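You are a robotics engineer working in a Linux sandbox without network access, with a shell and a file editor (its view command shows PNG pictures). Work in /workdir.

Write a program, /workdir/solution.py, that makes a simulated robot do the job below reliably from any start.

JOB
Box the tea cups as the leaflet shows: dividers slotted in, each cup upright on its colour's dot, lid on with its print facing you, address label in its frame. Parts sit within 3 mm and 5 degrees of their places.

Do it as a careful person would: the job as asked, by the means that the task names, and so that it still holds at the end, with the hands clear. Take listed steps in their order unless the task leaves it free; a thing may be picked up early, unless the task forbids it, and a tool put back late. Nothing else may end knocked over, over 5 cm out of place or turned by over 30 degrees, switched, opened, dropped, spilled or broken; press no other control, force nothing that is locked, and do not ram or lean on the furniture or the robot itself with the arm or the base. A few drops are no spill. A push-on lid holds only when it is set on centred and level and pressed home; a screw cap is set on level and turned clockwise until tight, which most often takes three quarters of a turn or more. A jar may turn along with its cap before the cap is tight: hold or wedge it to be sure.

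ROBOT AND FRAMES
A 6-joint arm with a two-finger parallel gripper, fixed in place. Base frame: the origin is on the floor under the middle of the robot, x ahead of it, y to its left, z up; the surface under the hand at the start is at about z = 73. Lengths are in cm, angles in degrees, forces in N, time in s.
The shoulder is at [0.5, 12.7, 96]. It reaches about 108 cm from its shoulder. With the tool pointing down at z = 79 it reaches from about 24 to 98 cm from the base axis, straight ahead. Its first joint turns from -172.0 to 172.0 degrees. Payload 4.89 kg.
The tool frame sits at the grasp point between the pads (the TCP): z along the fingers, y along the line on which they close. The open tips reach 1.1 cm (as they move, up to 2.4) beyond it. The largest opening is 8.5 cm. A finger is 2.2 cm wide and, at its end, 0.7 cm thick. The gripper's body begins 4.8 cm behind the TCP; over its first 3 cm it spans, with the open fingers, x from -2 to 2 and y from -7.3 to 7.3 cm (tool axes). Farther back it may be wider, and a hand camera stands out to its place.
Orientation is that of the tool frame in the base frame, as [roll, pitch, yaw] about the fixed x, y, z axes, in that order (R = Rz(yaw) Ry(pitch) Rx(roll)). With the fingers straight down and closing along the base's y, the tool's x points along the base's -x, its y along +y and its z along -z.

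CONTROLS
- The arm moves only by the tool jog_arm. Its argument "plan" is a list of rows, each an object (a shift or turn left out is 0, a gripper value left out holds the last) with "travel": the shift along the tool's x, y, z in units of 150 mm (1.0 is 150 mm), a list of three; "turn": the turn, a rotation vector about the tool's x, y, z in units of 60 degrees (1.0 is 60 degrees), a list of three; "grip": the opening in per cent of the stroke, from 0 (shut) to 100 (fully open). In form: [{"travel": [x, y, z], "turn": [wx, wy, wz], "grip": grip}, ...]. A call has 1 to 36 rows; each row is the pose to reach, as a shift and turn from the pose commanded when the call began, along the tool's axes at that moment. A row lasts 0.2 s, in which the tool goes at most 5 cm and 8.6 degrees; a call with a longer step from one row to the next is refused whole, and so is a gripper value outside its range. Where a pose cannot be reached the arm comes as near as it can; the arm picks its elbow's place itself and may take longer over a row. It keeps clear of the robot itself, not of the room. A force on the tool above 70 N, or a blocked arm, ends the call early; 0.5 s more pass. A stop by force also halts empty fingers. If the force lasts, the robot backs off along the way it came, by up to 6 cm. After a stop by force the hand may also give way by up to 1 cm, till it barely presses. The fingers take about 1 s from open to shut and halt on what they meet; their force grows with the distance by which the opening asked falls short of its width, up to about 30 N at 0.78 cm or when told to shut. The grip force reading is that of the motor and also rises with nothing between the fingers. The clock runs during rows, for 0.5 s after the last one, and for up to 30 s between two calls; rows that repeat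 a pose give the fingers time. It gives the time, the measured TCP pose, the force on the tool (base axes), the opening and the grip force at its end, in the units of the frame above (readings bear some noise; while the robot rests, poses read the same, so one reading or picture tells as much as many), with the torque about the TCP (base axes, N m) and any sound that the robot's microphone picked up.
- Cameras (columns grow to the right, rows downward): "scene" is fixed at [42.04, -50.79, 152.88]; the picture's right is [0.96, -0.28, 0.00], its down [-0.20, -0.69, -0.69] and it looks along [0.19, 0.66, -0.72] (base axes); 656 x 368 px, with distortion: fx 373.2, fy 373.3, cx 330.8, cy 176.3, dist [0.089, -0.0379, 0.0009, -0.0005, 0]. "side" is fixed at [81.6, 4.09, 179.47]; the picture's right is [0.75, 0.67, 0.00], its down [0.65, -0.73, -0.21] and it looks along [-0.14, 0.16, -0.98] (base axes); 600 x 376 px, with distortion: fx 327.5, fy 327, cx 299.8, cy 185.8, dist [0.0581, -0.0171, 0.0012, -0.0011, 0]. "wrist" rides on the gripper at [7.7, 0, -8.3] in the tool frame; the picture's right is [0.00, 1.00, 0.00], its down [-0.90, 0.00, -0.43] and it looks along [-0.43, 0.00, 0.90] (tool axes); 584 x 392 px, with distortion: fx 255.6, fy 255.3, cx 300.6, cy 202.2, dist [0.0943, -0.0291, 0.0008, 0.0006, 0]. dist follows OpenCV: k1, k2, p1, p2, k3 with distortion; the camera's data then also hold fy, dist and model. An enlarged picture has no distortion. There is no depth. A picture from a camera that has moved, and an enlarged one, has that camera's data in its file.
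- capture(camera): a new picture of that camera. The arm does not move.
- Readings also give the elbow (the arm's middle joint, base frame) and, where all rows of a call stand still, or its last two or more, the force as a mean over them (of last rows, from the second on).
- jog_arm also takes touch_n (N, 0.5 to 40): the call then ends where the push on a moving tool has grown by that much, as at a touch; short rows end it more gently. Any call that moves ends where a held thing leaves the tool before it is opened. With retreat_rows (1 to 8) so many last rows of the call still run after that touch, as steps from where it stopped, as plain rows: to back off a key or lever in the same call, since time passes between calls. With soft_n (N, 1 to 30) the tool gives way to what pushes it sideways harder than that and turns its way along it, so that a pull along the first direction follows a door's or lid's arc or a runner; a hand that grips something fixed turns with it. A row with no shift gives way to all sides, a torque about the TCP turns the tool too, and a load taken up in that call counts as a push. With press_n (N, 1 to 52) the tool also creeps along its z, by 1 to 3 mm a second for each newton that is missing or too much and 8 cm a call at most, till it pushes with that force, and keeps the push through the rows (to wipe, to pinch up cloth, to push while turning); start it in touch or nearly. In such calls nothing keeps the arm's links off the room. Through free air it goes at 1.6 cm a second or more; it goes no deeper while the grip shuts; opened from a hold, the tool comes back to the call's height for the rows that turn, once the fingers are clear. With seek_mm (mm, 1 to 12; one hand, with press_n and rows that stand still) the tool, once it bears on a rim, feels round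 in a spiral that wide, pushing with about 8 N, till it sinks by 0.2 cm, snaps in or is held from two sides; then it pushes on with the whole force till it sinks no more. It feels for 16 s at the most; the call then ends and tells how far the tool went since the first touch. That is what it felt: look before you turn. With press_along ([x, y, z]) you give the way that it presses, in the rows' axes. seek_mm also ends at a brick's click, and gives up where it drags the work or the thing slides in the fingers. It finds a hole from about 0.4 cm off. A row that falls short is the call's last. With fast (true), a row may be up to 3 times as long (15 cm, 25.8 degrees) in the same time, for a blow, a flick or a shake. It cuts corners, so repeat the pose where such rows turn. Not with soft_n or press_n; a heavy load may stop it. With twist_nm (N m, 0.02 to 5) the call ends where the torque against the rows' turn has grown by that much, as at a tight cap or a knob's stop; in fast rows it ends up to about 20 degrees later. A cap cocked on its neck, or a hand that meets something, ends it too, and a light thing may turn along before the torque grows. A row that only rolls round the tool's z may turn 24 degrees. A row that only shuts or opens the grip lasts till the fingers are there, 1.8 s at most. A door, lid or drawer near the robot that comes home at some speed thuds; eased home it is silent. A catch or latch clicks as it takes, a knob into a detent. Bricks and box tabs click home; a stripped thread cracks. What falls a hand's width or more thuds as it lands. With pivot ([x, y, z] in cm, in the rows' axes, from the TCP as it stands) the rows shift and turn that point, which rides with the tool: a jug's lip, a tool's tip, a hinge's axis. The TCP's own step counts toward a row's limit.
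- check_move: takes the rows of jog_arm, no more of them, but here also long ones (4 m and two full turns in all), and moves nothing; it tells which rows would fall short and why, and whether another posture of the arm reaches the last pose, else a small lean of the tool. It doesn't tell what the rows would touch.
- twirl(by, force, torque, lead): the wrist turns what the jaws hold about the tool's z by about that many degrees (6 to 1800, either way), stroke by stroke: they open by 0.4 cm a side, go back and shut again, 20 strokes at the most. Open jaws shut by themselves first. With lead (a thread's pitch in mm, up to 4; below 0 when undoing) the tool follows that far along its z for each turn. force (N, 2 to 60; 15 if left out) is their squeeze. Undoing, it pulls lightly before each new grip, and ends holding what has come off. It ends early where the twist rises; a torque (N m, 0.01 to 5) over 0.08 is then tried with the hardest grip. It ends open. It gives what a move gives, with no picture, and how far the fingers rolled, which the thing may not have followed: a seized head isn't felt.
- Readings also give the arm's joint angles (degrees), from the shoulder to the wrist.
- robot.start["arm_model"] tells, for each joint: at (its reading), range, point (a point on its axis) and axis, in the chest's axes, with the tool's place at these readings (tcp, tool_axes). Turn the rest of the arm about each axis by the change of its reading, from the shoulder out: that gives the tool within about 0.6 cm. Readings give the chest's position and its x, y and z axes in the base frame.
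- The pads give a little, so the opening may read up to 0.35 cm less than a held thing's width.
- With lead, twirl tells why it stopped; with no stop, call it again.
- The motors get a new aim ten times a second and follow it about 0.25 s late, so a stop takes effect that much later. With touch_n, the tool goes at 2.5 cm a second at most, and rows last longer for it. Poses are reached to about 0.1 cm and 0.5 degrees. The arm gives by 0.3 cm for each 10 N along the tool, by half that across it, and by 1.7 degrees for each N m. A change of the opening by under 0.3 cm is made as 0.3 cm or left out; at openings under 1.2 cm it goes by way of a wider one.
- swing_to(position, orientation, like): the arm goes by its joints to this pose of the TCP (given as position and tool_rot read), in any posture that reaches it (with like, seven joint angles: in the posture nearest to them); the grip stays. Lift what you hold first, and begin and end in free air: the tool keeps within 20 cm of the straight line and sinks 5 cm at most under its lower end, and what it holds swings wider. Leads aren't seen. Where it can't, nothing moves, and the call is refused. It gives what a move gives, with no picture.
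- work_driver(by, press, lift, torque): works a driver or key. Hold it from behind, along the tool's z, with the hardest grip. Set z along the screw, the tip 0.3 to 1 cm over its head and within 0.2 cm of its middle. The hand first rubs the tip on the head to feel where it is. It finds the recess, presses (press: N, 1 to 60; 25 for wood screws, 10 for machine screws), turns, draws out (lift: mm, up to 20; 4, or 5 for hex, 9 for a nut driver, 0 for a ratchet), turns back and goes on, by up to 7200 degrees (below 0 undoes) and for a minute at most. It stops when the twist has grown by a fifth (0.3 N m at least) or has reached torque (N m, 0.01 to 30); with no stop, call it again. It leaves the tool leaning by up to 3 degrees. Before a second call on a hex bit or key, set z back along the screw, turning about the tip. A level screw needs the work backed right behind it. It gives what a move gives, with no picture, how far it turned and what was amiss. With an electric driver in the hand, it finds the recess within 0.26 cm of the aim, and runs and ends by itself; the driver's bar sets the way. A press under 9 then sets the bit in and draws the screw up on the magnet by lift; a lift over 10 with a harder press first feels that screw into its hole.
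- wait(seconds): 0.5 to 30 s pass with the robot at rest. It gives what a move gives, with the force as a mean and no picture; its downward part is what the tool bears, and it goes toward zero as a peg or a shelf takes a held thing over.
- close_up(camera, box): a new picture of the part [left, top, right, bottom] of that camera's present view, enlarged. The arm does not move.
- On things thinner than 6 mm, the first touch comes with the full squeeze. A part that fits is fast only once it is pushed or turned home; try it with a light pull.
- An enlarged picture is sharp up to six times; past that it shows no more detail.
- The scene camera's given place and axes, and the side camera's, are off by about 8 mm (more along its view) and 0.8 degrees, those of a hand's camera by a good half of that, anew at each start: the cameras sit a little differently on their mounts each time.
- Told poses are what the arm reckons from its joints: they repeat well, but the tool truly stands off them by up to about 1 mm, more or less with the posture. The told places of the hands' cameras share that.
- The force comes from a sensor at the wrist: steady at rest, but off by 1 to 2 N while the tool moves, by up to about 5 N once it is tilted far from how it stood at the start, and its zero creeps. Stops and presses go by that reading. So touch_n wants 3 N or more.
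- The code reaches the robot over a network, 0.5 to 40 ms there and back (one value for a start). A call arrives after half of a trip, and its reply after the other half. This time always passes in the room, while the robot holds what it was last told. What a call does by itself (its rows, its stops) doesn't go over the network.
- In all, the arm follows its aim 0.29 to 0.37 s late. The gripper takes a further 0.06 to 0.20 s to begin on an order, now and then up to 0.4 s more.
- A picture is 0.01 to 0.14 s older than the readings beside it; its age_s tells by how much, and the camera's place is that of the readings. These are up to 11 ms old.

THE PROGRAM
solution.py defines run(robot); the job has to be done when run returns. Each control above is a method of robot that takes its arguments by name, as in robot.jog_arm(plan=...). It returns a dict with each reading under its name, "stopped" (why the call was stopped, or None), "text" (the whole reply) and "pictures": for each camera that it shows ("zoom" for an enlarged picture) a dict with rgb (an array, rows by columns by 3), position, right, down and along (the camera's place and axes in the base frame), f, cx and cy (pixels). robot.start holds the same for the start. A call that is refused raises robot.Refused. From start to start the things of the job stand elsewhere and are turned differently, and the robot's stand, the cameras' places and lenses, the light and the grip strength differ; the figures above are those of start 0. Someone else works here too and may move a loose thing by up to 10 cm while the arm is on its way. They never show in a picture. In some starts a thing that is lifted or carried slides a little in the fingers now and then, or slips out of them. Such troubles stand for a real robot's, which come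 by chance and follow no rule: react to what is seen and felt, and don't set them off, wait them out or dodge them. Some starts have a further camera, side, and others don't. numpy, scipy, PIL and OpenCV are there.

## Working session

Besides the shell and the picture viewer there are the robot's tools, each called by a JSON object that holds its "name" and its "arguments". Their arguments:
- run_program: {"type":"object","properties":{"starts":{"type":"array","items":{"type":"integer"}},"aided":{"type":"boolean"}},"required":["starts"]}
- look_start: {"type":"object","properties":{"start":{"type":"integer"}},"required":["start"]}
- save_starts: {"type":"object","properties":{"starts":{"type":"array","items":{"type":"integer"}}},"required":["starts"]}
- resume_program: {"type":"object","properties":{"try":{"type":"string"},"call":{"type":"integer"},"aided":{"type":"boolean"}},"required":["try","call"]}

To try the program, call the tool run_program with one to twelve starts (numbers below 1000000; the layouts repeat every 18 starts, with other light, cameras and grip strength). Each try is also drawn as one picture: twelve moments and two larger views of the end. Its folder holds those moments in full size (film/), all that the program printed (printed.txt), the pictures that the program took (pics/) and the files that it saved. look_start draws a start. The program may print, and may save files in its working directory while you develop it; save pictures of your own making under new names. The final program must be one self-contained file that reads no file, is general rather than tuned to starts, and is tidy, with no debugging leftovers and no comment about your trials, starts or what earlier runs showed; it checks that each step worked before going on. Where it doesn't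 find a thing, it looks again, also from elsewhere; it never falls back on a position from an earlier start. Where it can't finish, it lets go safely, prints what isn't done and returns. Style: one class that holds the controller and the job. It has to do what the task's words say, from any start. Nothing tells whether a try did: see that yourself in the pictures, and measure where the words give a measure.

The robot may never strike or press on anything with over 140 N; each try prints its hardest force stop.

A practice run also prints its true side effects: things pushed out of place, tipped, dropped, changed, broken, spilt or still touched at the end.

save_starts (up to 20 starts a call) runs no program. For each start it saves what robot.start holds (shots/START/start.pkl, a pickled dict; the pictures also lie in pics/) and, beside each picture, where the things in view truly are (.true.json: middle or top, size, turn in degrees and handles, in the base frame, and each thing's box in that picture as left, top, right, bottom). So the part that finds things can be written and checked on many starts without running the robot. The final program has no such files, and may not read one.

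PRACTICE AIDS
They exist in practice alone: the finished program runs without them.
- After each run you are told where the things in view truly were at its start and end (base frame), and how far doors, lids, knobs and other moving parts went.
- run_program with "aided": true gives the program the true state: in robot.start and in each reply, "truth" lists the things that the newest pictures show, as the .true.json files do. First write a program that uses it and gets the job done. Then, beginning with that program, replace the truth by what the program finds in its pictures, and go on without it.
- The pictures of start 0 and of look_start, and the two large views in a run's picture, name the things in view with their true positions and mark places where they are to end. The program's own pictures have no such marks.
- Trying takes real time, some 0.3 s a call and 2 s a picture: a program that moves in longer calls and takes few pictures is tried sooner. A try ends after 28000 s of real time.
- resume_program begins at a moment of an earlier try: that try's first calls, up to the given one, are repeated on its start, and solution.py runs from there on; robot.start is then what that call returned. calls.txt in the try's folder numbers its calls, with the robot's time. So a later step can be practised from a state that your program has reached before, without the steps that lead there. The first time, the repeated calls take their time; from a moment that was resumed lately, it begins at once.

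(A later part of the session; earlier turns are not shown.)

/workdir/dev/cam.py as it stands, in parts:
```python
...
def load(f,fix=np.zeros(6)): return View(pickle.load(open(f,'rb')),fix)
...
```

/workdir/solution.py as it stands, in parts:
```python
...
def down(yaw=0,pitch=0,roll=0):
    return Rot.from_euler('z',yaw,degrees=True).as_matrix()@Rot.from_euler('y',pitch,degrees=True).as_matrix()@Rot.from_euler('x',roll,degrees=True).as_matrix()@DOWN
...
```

View /workdir/v/a.png

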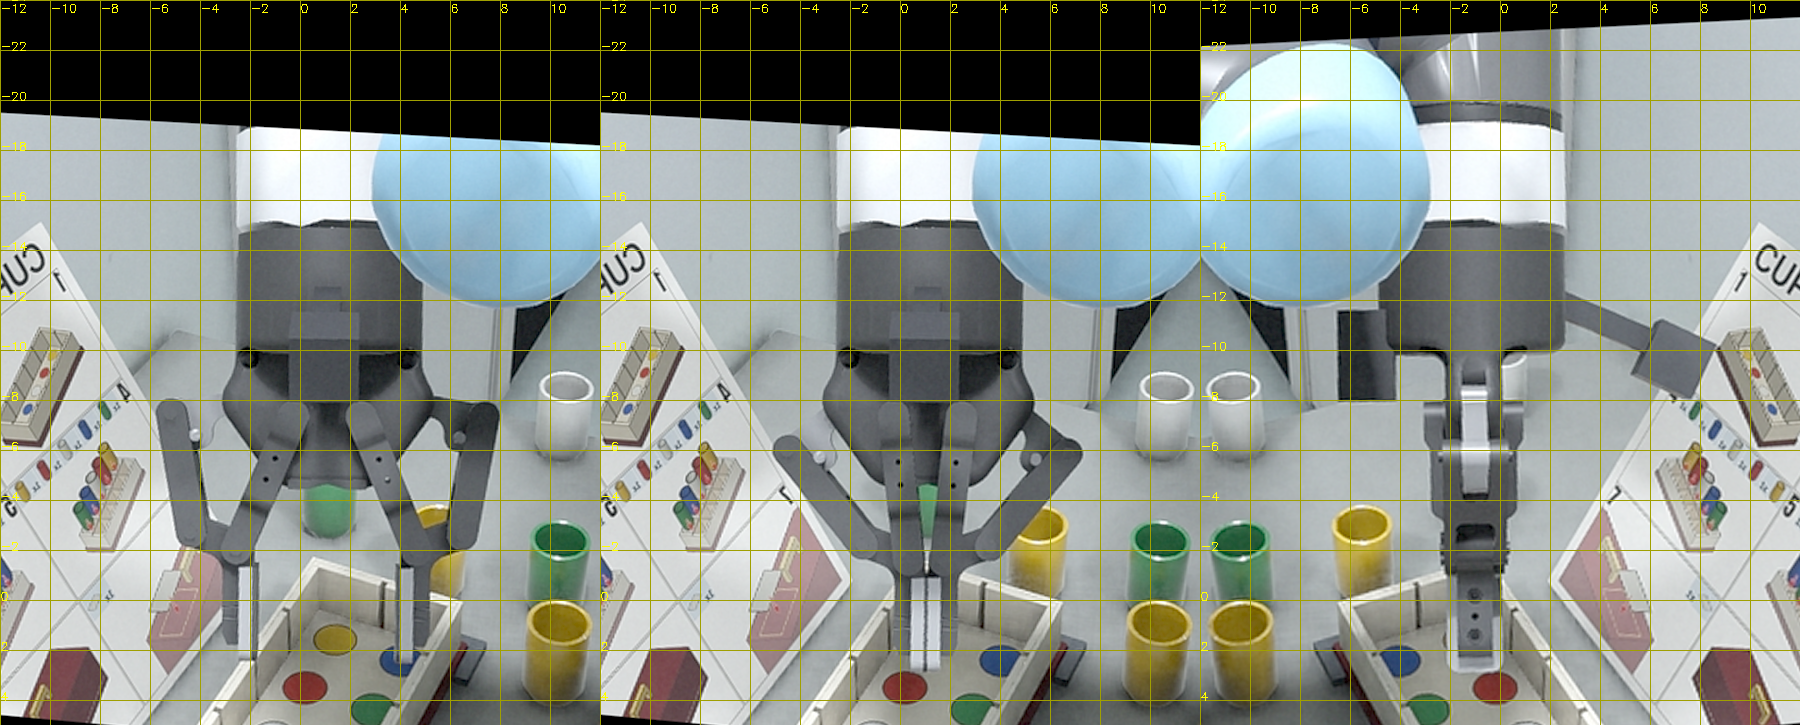

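```bash
mkdir -p /workdir/src; cd /workdir/src; cat > 00_head.py <<'EOF'
"""Pack ten tea cups into their gift box: dividers, cups, lid, address label.

Lengths are in cm, angles in degrees, forces in N; places are in the base frame.
"""
from types import SimpleNamespace

import cv2
import numpy as np
from scipy import ndimage
from scipy.optimize import least_squares
from scipy.signal import fftconvolve
from scipy.spatial.transform import Rotation

X, Y, Z = np.eye(3)

# The hand.
STROKE = 8.5
CAMERA_AT = np.array([7.7, 0.0, -8.3])
CAMERA_TILT = 25.4
ROLL_LIMIT = 168.0

# The box; heights count from the table.
TABLE_ABOUT = 73.0
FLOOR = 1.3
WALL = 5.3
PITCH = 4.9
DOT_RADIUS = 1.41
BOX_HALF = np.array([5.57, 12.9])
CELLS = np.array([[row * PITCH / 2, col * PITCH, 0.0] for row in (1, -1) for col in range(-2, 3)])

# The parts.
LONG, SHORT = 25.0, 10.3
DIVIDER_HEIGHT, DIVIDER_THICKNESS = 4.0, 0.3
RACK_TOP = 4.48
CUP_HEIGHT, CUP_RADIUS, CUP_BORE = 6.2, 2.0, 1.7
LID_HALF = np.array([5.95, 13.3])
LID_HEIGHT, HANDLE_HEIGHT = 6.9, 2.7
LABEL_LENGTH, LABEL_WIDTH, LABEL_HEIGHT = 7.8, 5.0, 3.65
HUES = {"red": 358, "yellow": 45, "green": 140, "blue": 220}


EOF
cat > 10_geom.py <<'EOF'
def turn(axis, degrees):
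    """Rotation matrix about a unit axis."""
    return Rotation.from_rotvec(np.asarray(axis, float) * degrees, degrees=True).as_matrix()


def turn_vector(matrix):
    return Rotation.from_matrix(matrix).as_rotvec(degrees=True)


def facing(yaw=0.0, pitch=0.0):
    """Tool axes, fingers down. At yaw 0 the camera is on the robot's side; pitch below 0 points away from it."""
    return turn(Z, yaw) @ turn(Y, pitch) @ np.diag([-1.0, 1.0, -1.0])


def heading(vector):
    return np.degrees(np.arctan2(vector[1], vector[0]))


def wrap(angle, period=360.0):
    return (angle + period / 2) % period - period / 2


def flat(vector):
    """Length in the horizontal plane."""
    return np.linalg.norm(np.asarray(vector)[..., :2], axis=-1)


def at_height(point, z):
    return np.array([point[0], point[1], z], float)


def tip_reach(opening):
    """How far the fingertips stand beyond the TCP at this opening."""
    return np.sqrt(5.71 ** 2 - (opening / 2 - 0.6) ** 2) - 3.28


def circle(count):
    angles = np.arange(count) * 2 * np.pi / count
    return np.stack([np.cos(angles), np.sin(angles), np.zeros(count)], 1)


def rectangle(half, step=0.4, inset=0.3):
    """Points on the outline of a level rectangle, with their outward normals."""
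    points, normals = [], []
    for across, along in ((0, 1), (1, 0)):
        span = max(half[along] - inset, half[along] / 3)
        for side in (-1, 1):
            for t in np.linspace(-span, span, max(3, int(2 * span / step))):
                normals.append(np.eye(3)[across] * side)
                points.append(normals[-1] * half[across] + np.eye(3)[along] * t)
    return np.array(points), np.array(normals)


def make_view(picture, mount=np.zeros(6)):
    """A picture with its camera model; mount corrects the told place and axes of the camera."""
    left, _, right = np.linalg.svd(np.array([picture[k] for k in ("right", "down", "along")], float).T)
    view = SimpleNamespace(
        rgb=np.asarray(picture["rgb"], np.float32),
        told_place=np.array(picture["position"], float), told_axes=left @ right,
        focal=np.array([picture["f"], picture.get("fy", picture["f"])], float),
        middle=np.array([picture["cx"], picture["cy"]], float),
        dist=np.array(picture.get("dist", np.zeros(5)), float))
    remount(view, mount)
    return view


def remount(view, mount):
    view.place = view.told_place + view.told_axes @ mount[:3]
    view.axes = view.told_axes @ Rotation.from_rotvec(mount[3:], degrees=True).as_matrix()


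def project(view, points):
    """Pixels of the points; those behind or far beside the camera land outside the picture."""
    local = (np.asarray(points, float) - view.place) @ view.axes
    depth = np.maximum(local[..., 2], 1e-3)
    x, y = local[..., 0] / depth, local[..., 1] / depth
    k1, k2, p1, p2, k3 = view.dist
    r = np.minimum(x * x + y * y, 2.5)
    gain = 1 + r * (k1 + r * (k2 + r * k3))
    bent = np.stack([x * gain + np.clip(2 * p1 * x * y + p2 * (r + 2 * x * x), -0.1, 0.1),
                     y * gain + np.clip(2 * p2 * x * y + p1 * (r + 2 * y * y), -0.1, 0.1)], -1)
    return np.clip(bent * view.focal + view.middle, -1e4, 1e4)


def in_picture(view, points, border=2):
    pixels = project(view, points)
    return np.all((pixels >= border) & (pixels <= np.array(view.rgb.shape[1::-1]) - 1 - border), axis=-1)


def sample(view, points):
    """Colours at a two-dimensional array of points."""
    pixels = project(view, points).astype(np.float32)
    colours = cv2.remap(view.rgb, pixels[..., 0], pixels[..., 1], cv2.INTER_CUBIC, borderMode=cv2.BORDER_REPLICATE)
    return np.clip(colours, 0, 255)


def level_grid(centre, half, step):
    """Points of a level plane round the centre; rows run along x and columns along y."""
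    xs, ys = (np.arange(-int(h / step), int(h / step) + 1) * step for h in np.broadcast_to(half, 2))
    return np.asarray(centre, float) + xs[:, None, None] * X + ys[None, :, None] * Y


def saturation(rgb):
    return (rgb.max(-1) - rgb.min(-1)) / (rgb.max(-1) + 12)


def hue(rgb):
    return np.degrees(np.arctan2(np.sqrt(3) * (rgb[..., 1] - rgb[..., 2]),
                                 2 * rgb[..., 0] - rgb[..., 1] - rgb[..., 2])) % 360


def colour_name(rgb):
    """The name of the prevailing colour among the samples."""
    rgb = np.median(rgb.reshape(-1, 3), axis=0)
    if (rgb.max() - rgb.min()) / (rgb.max() + 3) < 0.36:
        return "white"
    return min(HUES, key=lambda name: abs(wrap(hue(rgb) - HUES[name])))


def radii(radius, step):
    """Offsets of a square kernel as complex numbers."""
    ticks = np.arange(-int(radius / step) - 1, int(radius / step) + 2) * step
    return ticks[:, None] + 1j * ticks[None, :]


def peak_offsets(score, offsets):
    """For each row of scores, the offset of its peak (between the samples) and the peak's height."""
    rows = np.arange(len(score))
    best = np.clip(np.argmax(score, 1), 1, score.shape[1] - 2)
    before, peak, after = score[rows, best - 1], score[rows, best], score[rows, best + 1]
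    shift = np.clip(0.5 * (after - before) / np.maximum(2 * peak - before - after, 1e-9), -1, 1)
    return offsets[best] + shift * (offsets[1] - offsets[0]), peak


def find_dot_grid(view, centre, half):
    """The likeliest middle and turn of the two rows of coloured dots, with a score."""
    step = 0.25
    grid = level_grid(at_height(centre, TABLE_ABOUT + FLOOR), half, step)
    rgb = sample(view, grid)
    vivid = np.clip(saturation(rgb), 0.2, 0.5) / 0.3 * in_picture(view, grid)
    r = np.abs(radii(2.3, step))
    inner, outer = r < 1.1, (r > 1.7) & (r < 2.3)
    spots = np.clip(fftconvolve(vivid, inner / inner.sum() - outer / outer.sum(), "same"), 0, 0.7)
    best = (0.0, None, 0.0)
    for yaw in range(-30, 31, 3):
        score = sum(ndimage.shift(spots, -cell[:2] / step, order=0) for cell in CELLS @ turn(Z, yaw).T) / 0.7
        index = np.unravel_index(np.argmax(score), score.shape)
        if score[index] > best[0]:
            best = (score[index], grid[index], float(yaw))
    return best


def find_dot(view, centre, reach):
    """The middle of the dark ring round a dot near this place, or None where too little of it shows."""
    rays = circle(40)
    for span in (reach, 0.3, 0.25):
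        offsets = np.linspace(max(DOT_RADIUS - span, 0.3), DOT_RADIUS + span, 41)
        points = centre + rays[:, None] * offsets[None, :, None]
        if not in_picture(view, points).all():
            return None
        light = np.log(sample(view, points).max(-1) + 10)
        ridge = ndimage.gaussian_filter1d(light, 0.08 / (offsets[1] - offsets[0]), axis=1, order=2, mode="nearest")
        ring = centre + rays * peak_offsets(ridge, offsets)[0][:, None]
        fit = least_squares(lambda p: np.append(flat(ring[:, :2] - p[:2]) - p[2], 0.3 * (p[2] - DOT_RADIUS)),
                            [centre[0], centre[1], DOT_RADIUS], loss="cauchy", f_scale=0.04)
        centre = at_height(fit.x, centre[2])
    return centre if np.mean(np.abs(fit.fun) < 0.06) > 0.8 and abs(fit.x[2] - DOT_RADIUS) < 0.15 else None


EOF
cat > 20_ctrl.py <<'EOF'
class CupBoxer:
    """The arm's controller and the packing job."""

    def __init__(self, robot):
        self.robot = robot
        self.reading = robot.start
        self.aim, self.aim_axes = self.pose()
        self.mount = np.zeros(6)
        self.table = TABLE_ABOUT
        self.box = self.box_axes = None
        self.measure_arm(robot.start)

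    # ---------------------------------------------------------------- the arm

    def measure_arm(self, start):
        """Link lengths from the arm's model."""
        model = start["arm_model"]
        points, axes = np.array(model["point"]), np.array(model["axis"])
        side = axes[1]

        def in_plane(vector):
            return np.linalg.norm(vector - side * (vector @ side))

        wrist = points[5] + axes[5] * ((points[6] - points[5]) @ axes[5])
        self.arm = SimpleNamespace(
            shoulder=np.array(start["chest position"]) + points[0],
            length=in_plane(points[3] - points[1]) + in_plane(points[4] - points[3]),
            offset=(wrist - points[0]) @ side,
            link=np.linalg.norm(wrist - points[5]),
            tool=np.linalg.norm(np.array(model["tcp"]) - wrist))

    def posture(self, place, axes):
        """How the arm stands for a pose: the reach left over, the last joint's angle and the wrist's joints."""
        arm = self.arm
        wrist = place - axes[:, 2] * arm.tool
        out = wrist - arm.shoulder
        side = turn(Z, heading(out) - np.degrees(np.arcsin(min(1.0, arm.offset / flat(out))))) @ Y
        link = np.cross(axes[:, 2], side)
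        link /= np.linalg.norm(link)
        bend = wrist - link * arm.link
        forearm = bend - side * arm.offset
        roll = np.degrees(np.arctan2(axes[:, 1] @ link, -axes[:, 0] @ link))
        return SimpleNamespace(spare=arm.length - np.linalg.norm(forearm - arm.shoulder), roll=roll,
                               joints=np.array([wrist, bend, (bend + forearm) / 2, forearm]))

    def reaches(self, place, axes, spare=0.3):
        posture = self.posture(place, axes)
        return posture.spare > spare and abs(posture.roll) < ROLL_LIMIT

    def within_reach(self, place, axes, spare=1.0):
        """The place, drawn toward the robot as far as the arm needs."""
        place = np.array(place, float)
        inward = at_height(self.arm.shoulder - place, 0)
        inward /= np.linalg.norm(inward)
        for _ in range(200):
            if self.posture(place, axes).spare > spare:
                break
            place += inward * 0.25
        return place

    def pose(self):
        return (np.array(self.reading["position"], float),
                Rotation.from_euler("xyz", self.reading["tool_rot"], degrees=True).as_matrix())

    def follow(self, poses, opening=None, free=True, **options):
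        """Run through the poses, one to a row. Returns why the arm stopped early, or None."""
        while poses:
            rows = []
            for place, axes in poses[:36]:
                rotation = turn_vector(self.aim_axes.T @ axes)
                if np.linalg.norm(rotation) > 140:
                    break
                rows.append({"travel": (self.aim_axes.T @ (place - self.aim) / 15).tolist(),
                             "turn": (rotation / 60).tolist()})
            if opening is not None:
                rows[0]["grip"] = float(np.clip(100 * opening / STROKE, 0, 100))
            self.reading = self.robot.jog_arm(plan=rows, **options)
            self.aim, self.aim_axes = poses[len(rows) - 1]
            poses = poses[len(rows):]
            place, axes = self.pose()
            twist = turn_vector(axes @ self.aim_axes.T)
            if self.reading["stopped"]:
                self.aim, self.aim_axes = place, axes
                return self.reading["stopped"]
            if free:
                # The rows count from the robot's own aim, so the aim kept here is eased toward the readings.
                trust = 1.0 if np.linalg.norm(place - self.aim) > 0.25 or np.linalg.norm(twist) > 0.8 else 0.2
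                self.aim = self.aim + trust * (place - self.aim)
                self.aim_axes = turn(twist, trust) @ self.aim_axes
        return None

    def line(self, start, start_axes, place, axes, step):
        """Poses along a straight line; the tool rolls the way round that its last joint allows."""
        roll = turn_vector(start_axes.T @ axes)
        swing = np.cross(start_axes[:, 2], axes[:, 2])
        swing *= np.degrees(np.arcsin(min(1.0, np.linalg.norm(swing)))) / max(np.linalg.norm(swing), 1e-9)
        roll = turn_vector((turn(swing, 1) @ start_axes).T @ axes)[2]
        joint_roll = self.posture(place, axes).roll - self.posture(start, start_axes).roll
        roll = joint_roll + wrap(roll - joint_roll)
        count = int(np.ceil(max(np.linalg.norm(place - start) / step,
                                np.hypot(roll, np.linalg.norm(swing)) / min(8.0, 3 * step + 2), 1)))
        return [(start + (place - start) * t, turn(swing, t) @ start_axes @ turn(Z, roll * t))
                for t in np.arange(1, count + 1) / count]

    def move(self, place=None, axes=None, opening=None, step=4.0, rest=0, **options):
        place = self.aim if place is None else np.array(place, float)
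        axes = self.aim_axes if axes is None else axes
        poses = self.line(self.aim, self.aim_axes, place, axes, step)
        return self.follow(poses + poses[-1:] * rest, opening, **options)

    def travel(self, place, axes, height, opening=None, step=4.0):
        """Rise to the height, cross over and come down to the pose, all within the arm's reach."""
        place = np.array(place, float)
        corners = [(at_height(self.aim, max(height, self.aim[2])), self.aim_axes),
                   (at_height(place, max(height, place[2])), axes), (place, axes)]
        poses = [(self.aim, self.aim_axes)]
        for corner in corners:
            if np.linalg.norm(corner[0] - poses[-1][0]) > 0.01 or not np.allclose(corner[1], poses[-1][1]):
                poses += self.line(*poses[-1], *corner, 0.85 * step)
        poses = [(self.within_reach(p, a, 0.1), a) for p, a in poses[1:]]
        return self.follow(poses + poses[-1:], opening)

    def set_jaws(self, opening):
        self.follow([(self.aim, self.aim_axes)] * 3, opening, free=False)
        return self.reading["opening"]

    # ---------------------------------------------------------------- the cameras

    def look(self):
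        return make_view(self.robot.capture(camera="wrist")["pictures"]["wrist"], self.mount)

    def viewpoint(self, target, distance, yaw=0.0, pitch=0.0, above=0.0):
        """The pose from which the wrist camera has the target at this distance, so many degrees above its middle."""
        axes = facing(yaw, pitch)
        sight = axes @ turn(Y, above - CAMERA_TILT) @ Z
        return target - sight * distance - axes @ CAMERA_AT, axes

    def look_at(self, target, distance, yaw=0.0, pitch=0.0, above=0.0):
        """Look from that viewpoint, or from the nearest one in reach, with the jaws open."""
        for pitch in np.arange(pitch, -46, -5):
            place, axes = self.viewpoint(target, distance, yaw, pitch, above)
            if flat(self.within_reach(place, axes) - place) < 0.1 * distance:
                break
        self.travel(self.within_reach(place, axes), axes, self.table + 18, STROKE)
        return self.look()

    # ---------------------------------------------------------------- the box

    def in_box(self, point):
        return self.box + np.asarray(point, float) @ self.box_axes.T

    def box_guesses(self):
        """Places where a picture shows something like the dots, the clearest first; then from further viewpoints."""
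        views = [make_view(picture) for picture in self.robot.start["pictures"].values()]
        for y in (None, 10, -25, 40, -50):
            if y is not None:
                self.travel([60, y, self.table + 45], facing(), self.table + 35, STROKE)
                views = [self.look()]
            guesses = [find_dot_grid(view, [72, 0], (40, 70)) for view in views]
            for score, centre, yaw in sorted(guesses, key=lambda guess: -guess[0]):
                if score > 3.5:
                    yield centre, yaw

    def find_box(self):
        for centre, yaw in self.box_guesses():
            place, axes = self.viewpoint(centre, 38, 0, 12)
            self.travel(self.within_reach(place, axes), axes, self.table + 30, STROKE)
            score, centre, yaw = find_dot_grid(self.look(), centre, 25)
            if score > 6 and self.calibrate(centre, yaw):
                return
        raise RuntimeError("the box was not found")

    def calibrate(self, centre, yaw):
        """Fit the box's pose and the wrist camera's mounting to the dots, seen from several sides."""
        views = [self.look_at(centre, distance, side, pitch, 4) for side, pitch, distance in (
            (45, 15, 28), (90, 22, 33), (90, -8, 31), (0, 12, 25), (-45, 15, 28), (-90, 22, 33), (-90, -8, 31))]
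        guesses = [find_dot_grid(view, centre, 16) for view in views]
        dots = [middle + CELLS @ turn(Z, turned).T for _, middle, turned in guesses]
        state = np.concatenate([np.zeros(6), centre, [0, 0, yaw]])

        def placed(state):
            for view in views:
                remount(view, state[:6])
            return state[6:9] + CELLS @ turn(state[9:], 1).T

        for reach in (0.6, 0.3):
            seen = [(view, cell, find_dot(view, dot, reach)) for view, guess in zip(views, dots)
                    for cell, dot in enumerate(guess)]
            seen = [(view, cell, project(view, dot)) for view, cell, dot in seen if dot is not None]
            if len(seen) < 25:
                return False

            def misfit(state):
                model = placed(state)
                return np.concatenate([project(view, model[cell]) - pixel for view, cell, pixel in seen]
                                      + [0.2 * state[:6], 0.3 * state[9:11]])

            fit = least_squares(misfit, state, loss="cauchy" if reach < 0.5 else "soft_l1", f_scale=0.4)
            state = fit.x
            dots = [placed(state)] * len(views)
        self.fit_rms = (len(seen), np.sqrt(np.mean(fit.fun[:-8] ** 2)))
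        if len({cell for _, cell, _ in seen}) < len(CELLS) or np.median(np.abs(fit.fun)) > 0.5:
            return False
        self.mount, self.box, self.box_axes = state[:6], state[6:9], turn(Z, state[11])
        self.box_yaw, self.box_tilt = state[11], state[9:11]
        self.table = self.box[2] - FLOOR
        self.dot_colours = [self.dot_colour([view for view, c, _ in seen if c == cell], dots[0][cell])
                            for cell in range(len(CELLS))]
        return True

    @staticmethod
    def dot_colour(views, dot):
        """The dot's colour, taken against the floor round it."""
        points = dot + circle(16)[None] * np.array([0.5, 0.9, 1.8])[:, None, None]
        colours = [sample(view, points) for view in views]
        return colour_name(np.array([200 * rgb[:2] / np.median(rgb[2] + 1, axis=0) for rgb in colours]))

EOF
cat > ../dev/collect.py <<'EOF'

import pickle
def run(robot):
    j=CupBoxer(robot); j.find_box()
    print('box',j.box.round(2),j.box_yaw.round(2),j.box_tilt.round(2),'mount',j.mount.round(2),j.fit_rms,' '.join(c[0] for c in j.dot_colours))
    print('roll',j.posture(*j.pose()).roll, j.reading['joint angles'])
    V={}
    B=at_height(j.box,j.table)
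    V['long']=j.look_at(B+[-17.5,6,4.5],24,0,12,5)
    V['long2']=j.look_at(B+[-17.5,6,4.5],24,0,-10,5)
    V['lid']=j.look_at(B+[-17.5,-26,7],32,0,10,8)
    V['short']=j.look_at(B+[2,-24,4.5],24,0,10,8)
    V['label']=j.look_at(B+[4,-35,3.6],20,0,10,5)
    V['leaf']=j.look_at(B+[18,5,10],48,0,-10,10)
    V['s1']=j.look_at(B+[-14,8,6],36,0,5,12)
    V['s2']=j.look_at(B+[-10,28,6],36,0,5,12)
    V['s3']=j.look_at(B+[14,26,6],36,0,0,12)
    for v in V.values(): v.rgb=v.rgb.astype(np.uint8)
    pickle.dump((dict((k,v) for k,v in vars(j).items() if k!='robot'),V),open('data.pkl','wb'))
EOF
cat > ../dev/build.sh <<'EOF'
#!/bin/bash
cat /workdir/src/*.py > /workdir/dev/main.py
cat /workdir/dev/main.py "$@" > /workdir/solution.py
python3 -m py_compile /workdir/solution.py
EOF
chmod +x ../dev/build.sh; cd ..; dev/build.sh dev/collect.py; cd dev; python3 - <<'EOF'
from main import *
import pickle,json,time
for i in range(18):
    s=pickle.load(open(f'../shots/{i}/start.pkl','rb')); T=json.load(open(f'../shots/{i}/pics/000_side.true.json'))['things']+json.load(open(f'../shots/{i}/pics/000_scene.true.json'))['things']
    L=[t for t in T if t['name']=='long divider'][0]['centre']; B=np.array([L[0]+17.5,L[1]-6]); t=time.time()
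    out=[]
    for k,p in s['pictures'].items():
        sc,c,y=find_dot_grid(make_view(p),[72,0],(40,70)); out.append(f'{k} {sc:.1f} {(c[:2]-B).round(1)} {y}')
    class R: start=s
    j=CupBoxer(R); po=j.posture(*j.pose())
    print(i,out,round(time.time()-t,1),round(po.roll,1),s['joint angles'][-1],round(po.spare,1))
print(j.arm)
EOF
```

```text
0 ['scene 7.2 [-1.5  0.2] 0.0', 'wrist 4.1 [-0.2  0.5] 0.0', 'side 8.0 [ 1.  -0.5] 0.0'] 1.3 23.3 23.3 27.5
1 ['scene 7.0 [-1.  0.] 0.0', 'wrist 4.5 [-19.   -1.2] 3.0', 'side 8.0 [0.5 0.8] 0.0'] 1.2 -21.2 -21.2 29.1
2 ['scene 7.6 [0.5 0.2] 0.0', 'wrist 8.0 [ 0.  -0.2] 0.0', 'side 8.0 [0.  0.8] 0.0'] 1.0 -30.1 -30.2 24.3
3 ['scene 7.8 [ 0.2 -1.8] 0.0', 'wrist 3.8 [-16.5 -57.5] -3.0', 'side 7.9 [-0.5  0. ] 0.0'] 1.0 -56.0 -56.0 35.3
4 ['scene 6.8 [3.5 0.5] 0.0', 'wrist 4.5 [-16.  -51.5] -3.0', 'side 7.9 [-0.5  0.5] 0.0'] 1.2 -38.1 -38.1 31.3
5 ['scene 6.9 [ 2.2 -0.2] 0.0', 'wrist 5.0 [-0.2 -5.5] -3.0', 'side 8.0 [-0.8  0. ] 0.0'] 1.1 -27.7 -27.7 31.9
6 ['scene 5.8 [ 3. -2.] 0.0', 'wrist 8.0 [-1.   0.2] 0.0', 'side 8.0 [-0.5  0. ] 0.0'] 1.2 -9.9 -9.9 24.1
7 ['scene 6.1 [0.2 1.2] 0.0', 'wrist 6.3 [0. 0.] 0.0', 'side 8.0 [-0.5 -0.2] 0.0'] 1.2 10.2 10.1 31.3
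8 ['scene 7.6 [0.2 0.8] 0.0', 'wrist 3.4 [-8.8  1.5] -3.0', 'side 8.0 [0. 0.] 0.0'] 1.2 -53.7 -53.7 28.6
9 ['scene 6.0 [-0.5  0.8] 0.0', 'wrist 8.0 [0. 0.] -3.0', 'side 7.9 [ 0.2 -0.2] 0.0'] 1.2 3.5 3.5 24.0
10 ['scene 6.8 [ 0.5 -1.2] 0.0', 'wrist 4.1 [3.2 1. ] 0.0', 'side 8.0 [ 0.5 -0.5] 0.0'] 1.1 34.9 34.9 34.9
11 ['scene 6.2 [0.8 3.8] 0.0', 'wrist 4.1 [21.8 -9.8] -3.0', 'side 8.0 [0.5 0.5] -3.0'] 1.1 0.9 0.9 35.3
12 ['scene 4.3 [ 1.5 -2. ] 0.0', 'wrist 3.7 [-16.5 -72.8] -3.0', 'side 8.0 [1.  0.8] -3.0'] 1.2 -29.8 -29.7 40.2
13 ['scene 3.7 [-7. -5.] 30.0', 'wrist 8.0 [-0.2  0. ] 0.0', 'side 8.0 [-2.  -0.8] 0.0'] 1.1 -11.8 -11.8 24.2
14 ['scene 7.2 [ 0.8 -0.8] 0.0', 'wrist 3.4 [25.  -8.5] 0.0', 'side 8.0 [-0.2  0.2] 0.0'] 1.2 -12.6 -12.6 33.4
15 ['scene 7.9 [1. 1.] 0.0', 'wrist 3.7 [-1.8  0.5] -3.0', 'side 8.0 [0.2 0.8] 0.0'] 1.1 43.4 43.4 32.6
16 ['scene 4.8 [0.2 1.5] 0.0', 'wrist 3.2 [-2.5 13.2] 15.0', 'side 8.0 [-0.8 -0.2] 0.0'] 1.1 15.7 15.7 33.0
17 ['scene 7.2 [1.5 2.2] 0.0', 'wrist 3.6 [ 5.2 19. ] -3.0', 'side 8.0 [-0.5 -0.5] 0.0'] 1.2 40.9 40.9 27.5
namespace(shoulder=array([ 6.01e+00, -1.00e-02,  9.60e+01]), length=np.float64(81.7080868487033), offset=np.float64(13.402484000000003), link=np.float64(10.005368125992714), tool=np.float64(24.207000758442486))
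```

```bash
cd /workdir; sed -i 's/if score > 3.5:/if score > 5.5:/' src/20_ctrl.py; dev/build.sh dev/collect.py
```

```text
(no output)
```

{"name": "run_program", "arguments": {"starts": [0,5,10]}}

```text
start 0: the program ran to its end; ended at 44 s after 34 calls; force stops 0; side effects: none; picture: runs/009_start0/film.png
truly, at the start (base frame, cm): long divider middle [55.0, 18.0, 75.5], turned -90.0 degrees; short divider middle [67.5, -12.0, 75.5], turned -90.0 degrees; short divider middle [72.0, -12.0, 75.5], turned -90.0 degrees; short divider middle [76.5, -12.0, 75.5], turned -90.0 degrees; short divider middle [81.0, -12.0, 75.5], turned -90.0 degrees; blue tea cup middle [61.6, 8.8, 76.1], turned 17.0 degrees; green tea cup middle [62.6, 32.5, 76.1], turned -168.0 degrees; yellow tea cup middle [60.2, 24.6, 76.1], turned 45.0 degrees; red tea cup middle [54.4, 36.4, 76.1], turned -79.0 degrees; white tea cup middle [67.7, 50.1, 76.1], turned 64.0 degrees; yellow tea cup middle [71.0, 30.6, 76.1], turned 104.0 degrees; red tea cup middle [48.1, 27.6, 76.1], turned -131.0 degrees; white tea cup middle [88.9, 45.8, 76.1], turned -142.0 degrees; blue tea cup middle [59.2, 45.9, 76.1], turned 154.0 degrees; green tea cup middle [80.8, 34.0, 76.1], turned -167.0 degrees; gift box lid middle [55.2, -13.0, 77.8], turned -84.0 degrees
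truly, at the end (base frame, cm): long divider middle [55.0, 18.0, 75.5], turned -90.0 degrees; short divider middle [67.5, -12.0, 75.5], turned -90.0 degrees; short divider middle [72.0, -12.0, 75.5], turned -90.0 degrees; short divider middle [76.5, -12.0, 75.5], turned -90.0 degrees; short divider middle [81.0, -12.0, 75.5], turned -90.0 degrees; blue tea cup middle [61.6, 8.8, 76.1], turned 17.0 degrees; green tea cup middle [62.6, 32.5, 76.1], turned -168.0 degrees; yellow tea cup middle [60.2, 24.6, 76.1], turned 45.0 degrees; red tea cup middle [54.4, 36.4, 76.1], turned -79.0 degrees; white tea cup middle [67.7, 50.1, 76.1], turned 64.0 degrees; yellow tea cup middle [71.0, 30.6, 76.1], turned 104.0 degrees; red tea cup middle [48.1, 27.6, 76.1], turned -131.0 degrees; white tea cup middle [88.9, 45.8, 76.1], turned -142.0 degrees; blue tea cup middle [59.2, 45.9, 76.1], turned 154.0 degrees; green tea cup middle [80.8, 34.0, 76.1], turned -167.0 degrees; gift box lid middle [55.2, -13.0, 77.8], turned -84.0 degrees
box [72.52 12.12 74.24] -0.15 [ 0.36 -0.07] mount [-0.07  0.38  0.77 -0.38 -0.38  0.33] (70, np.float64(0.14597977061705383)) g b w r y w r y g b
roll 97.64377735133007 [7.5, 30.8, 0.0, 80.5, 110.5, 98.2, 97.7]

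start 5: the program ran to its end; ended at 45 s after 34 calls; force stops 0; side effects: none; picture: runs/009_start5/film.png
truly, at the start (base frame, cm): long divider middle [50.0, 33.0, 75.5], turned -90.0 degrees; short divider middle [62.5, 3.0, 75.5], turned -90.0 degrees; short divider middle [67.0, 3.0, 75.5], turned -90.0 degrees; short divider middle [71.5, 3.0, 75.5], turned -90.0 degrees; short divider middle [76.0, 3.0, 75.5], turned -90.0 degrees; blue tea cup middle [44.8, 23.6, 76.1], turned 101.0 degrees; green tea cup middle [44.7, 45.2, 76.1], turned -65.0 degrees; yellow tea cup middle [41.8, 32.2, 76.1], turned 103.0 degrees; red tea cup middle [62.5, 55.1, 76.1], turned -151.0 degrees; white tea cup middle [71.0, 46.6, 76.1], turned 59.0 degrees; yellow tea cup middle [55.9, 24.5, 76.1], turned -129.0 degrees; red tea cup middle [59.5, 64.0, 76.1], turned -18.0 degrees; white tea cup middle [56.5, 39.0, 76.1], turned -47.0 degrees; blue tea cup middle [90.7, 52.6, 76.1], turned -51.0 degrees; green tea cup middle [54.7, 49.3, 76.1], turned -17.0 degrees; gift box lid middle [48.9, 0.7, 77.8], turned -91.0 degrees
truly, at the end (base frame, cm): long divider middle [50.0, 33.0, 75.5], turned -90.0 degrees; short divider middle [62.5, 3.0, 75.5], turned -90.0 degrees; short divider middle [67.0, 3.0, 75.5], turned -90.0 degrees; short divider middle [71.5, 3.0, 75.5], turned -90.0 degrees; short divider middle [76.0, 3.0, 75.5], turned -90.0 degrees; blue tea cup middle [44.8, 23.6, 76.1], turned 101.0 degrees; green tea cup middle [44.7, 45.2, 76.1], turned -65.0 degrees; yellow tea cup middle [41.8, 32.2, 76.1], turned 103.0 degrees; red tea cup middle [62.5, 55.1, 76.1], turned -151.0 degrees; white tea cup middle [71.0, 46.6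, 76.1], turned 59.0 degrees; yellow tea cup middle [55.9, 24.5, 76.1], turned -129.0 degrees; red tea cup middle [59.5, 64.0, 76.1], turned -18.0 degrees; white tea cup middle [56.5, 39.0, 76.1], turned -47.0 degrees; blue tea cup middle [90.7, 52.6, 76.1], turned -51.0 degrees; green tea cup middle [54.7, 49.3, 76.1], turned -17.0 degrees; gift box lid middle [48.9, 0.7, 77.8], turned -91.0 degrees
box [67.46 27.05 74.23] 0.06 [ 0.14 -0.07] mount [-0.43  0.2  -0.33 -0.09  0.42 -0.25] (70, np.float64(0.13236485036870452)) g b w r y w r y g b
roll 110.91177805296212 [20.6, 33.2, 0.0, 76.1, 106.4, 97.5, 110.9]

start 10: the program ran to its end; ended at 47 s after 34 calls; force stops 0; side effects: none; picture: runs/009_start10/film.png
truly, at the start (base frame, cm): long divider middle [65.0, 23.0, 75.5], turned -90.0 degrees; short divider middle [77.5, -7.0, 75.5], turned -90.0 degrees; short divider middle [82.0, -7.0, 75.5], turned -90.0 degrees; short divider middle [86.5, -7.0, 75.5], turned -90.0 degrees; short divider middle [91.0, -7.0, 75.5], turned -90.0 degrees; blue tea cup middle [75.0, 36.6, 76.1], turned 3.0 degrees; green tea cup middle [78.9, 51.7, 76.1], turned -76.0 degrees; yellow tea cup middle [89.8, 54.7, 76.1], turned -44.0 degrees; red tea cup middle [71.8, 43.2, 76.1], turned 30.0 degrees; white tea cup middle [93.4, 35.5, 76.1], turned -35.0 degrees; yellow tea cup middle [94.9, 28.7, 76.1], turned -84.0 degrees; red tea cup middle [70.1, 22.6, 76.1], turned 65.0 degrees; white tea cup middle [68.6, 52.4, 76.1], turned 38.0 degrees; blue tea cup middle [98.5, 48.9, 76.1], turned 117.0 degrees; green tea cup middle [59.4, 32.4, 76.1], turned 119.0 degrees; gift box lid middle [65.2, -8.3, 77.8], turned -93.0 degrees
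truly, at the end (base frame, cm): long divider middle [65.0, 23.0, 75.5], turned -90.0 degrees; short divider middle [77.5, -7.0, 75.5], turned -90.0 degrees; short divider middle [82.0, -7.0, 75.5], turned -90.0 degrees; short divider middle [86.5, -7.0, 75.5], turned -90.0 degrees; short divider middle [91.0, -7.0, 75.5], turned -90.0 degrees; blue tea cup middle [75.0, 36.6, 76.1], turned 3.0 degrees; green tea cup middle [78.9, 51.7, 76.1], turned -76.0 degrees; yellow tea cup middle [89.8, 54.7, 76.1], turned -44.0 degrees; red tea cup middle [71.8, 43.2, 76.1], turned 30.0 degrees; white tea cup middle [93.4, 35.5, 76.1], turned -35.0 degrees; yellow tea cup middle [94.9, 28.7, 76.1], turned -84.0 degrees; red tea cup middle [70.1, 22.6, 76.1], turned 65.0 degrees; white tea cup middle [68.6, 52.4, 76.1], turned 38.0 degrees; blue tea cup middle [98.5, 48.9, 76.1], turned 117.0 degrees; green tea cup middle [59.4, 32.4, 76.1], turned 119.0 degrees; gift box lid middle [65.2, -8.3, 77.8], turned -93.0 degrees
box [82.59 16.98 74.34] -0.16 [ 0.04 -0.33] mount [-0.1  -0.05 -0.63 -0.52 -0.37  0.09] (70, np.float64(0.11025664571970152)) g b w r y w r y g b
roll 100.27436726332076 [10.2, 47.3, 0.0, 52.2, 98.2, 98.0, 100.3]
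```

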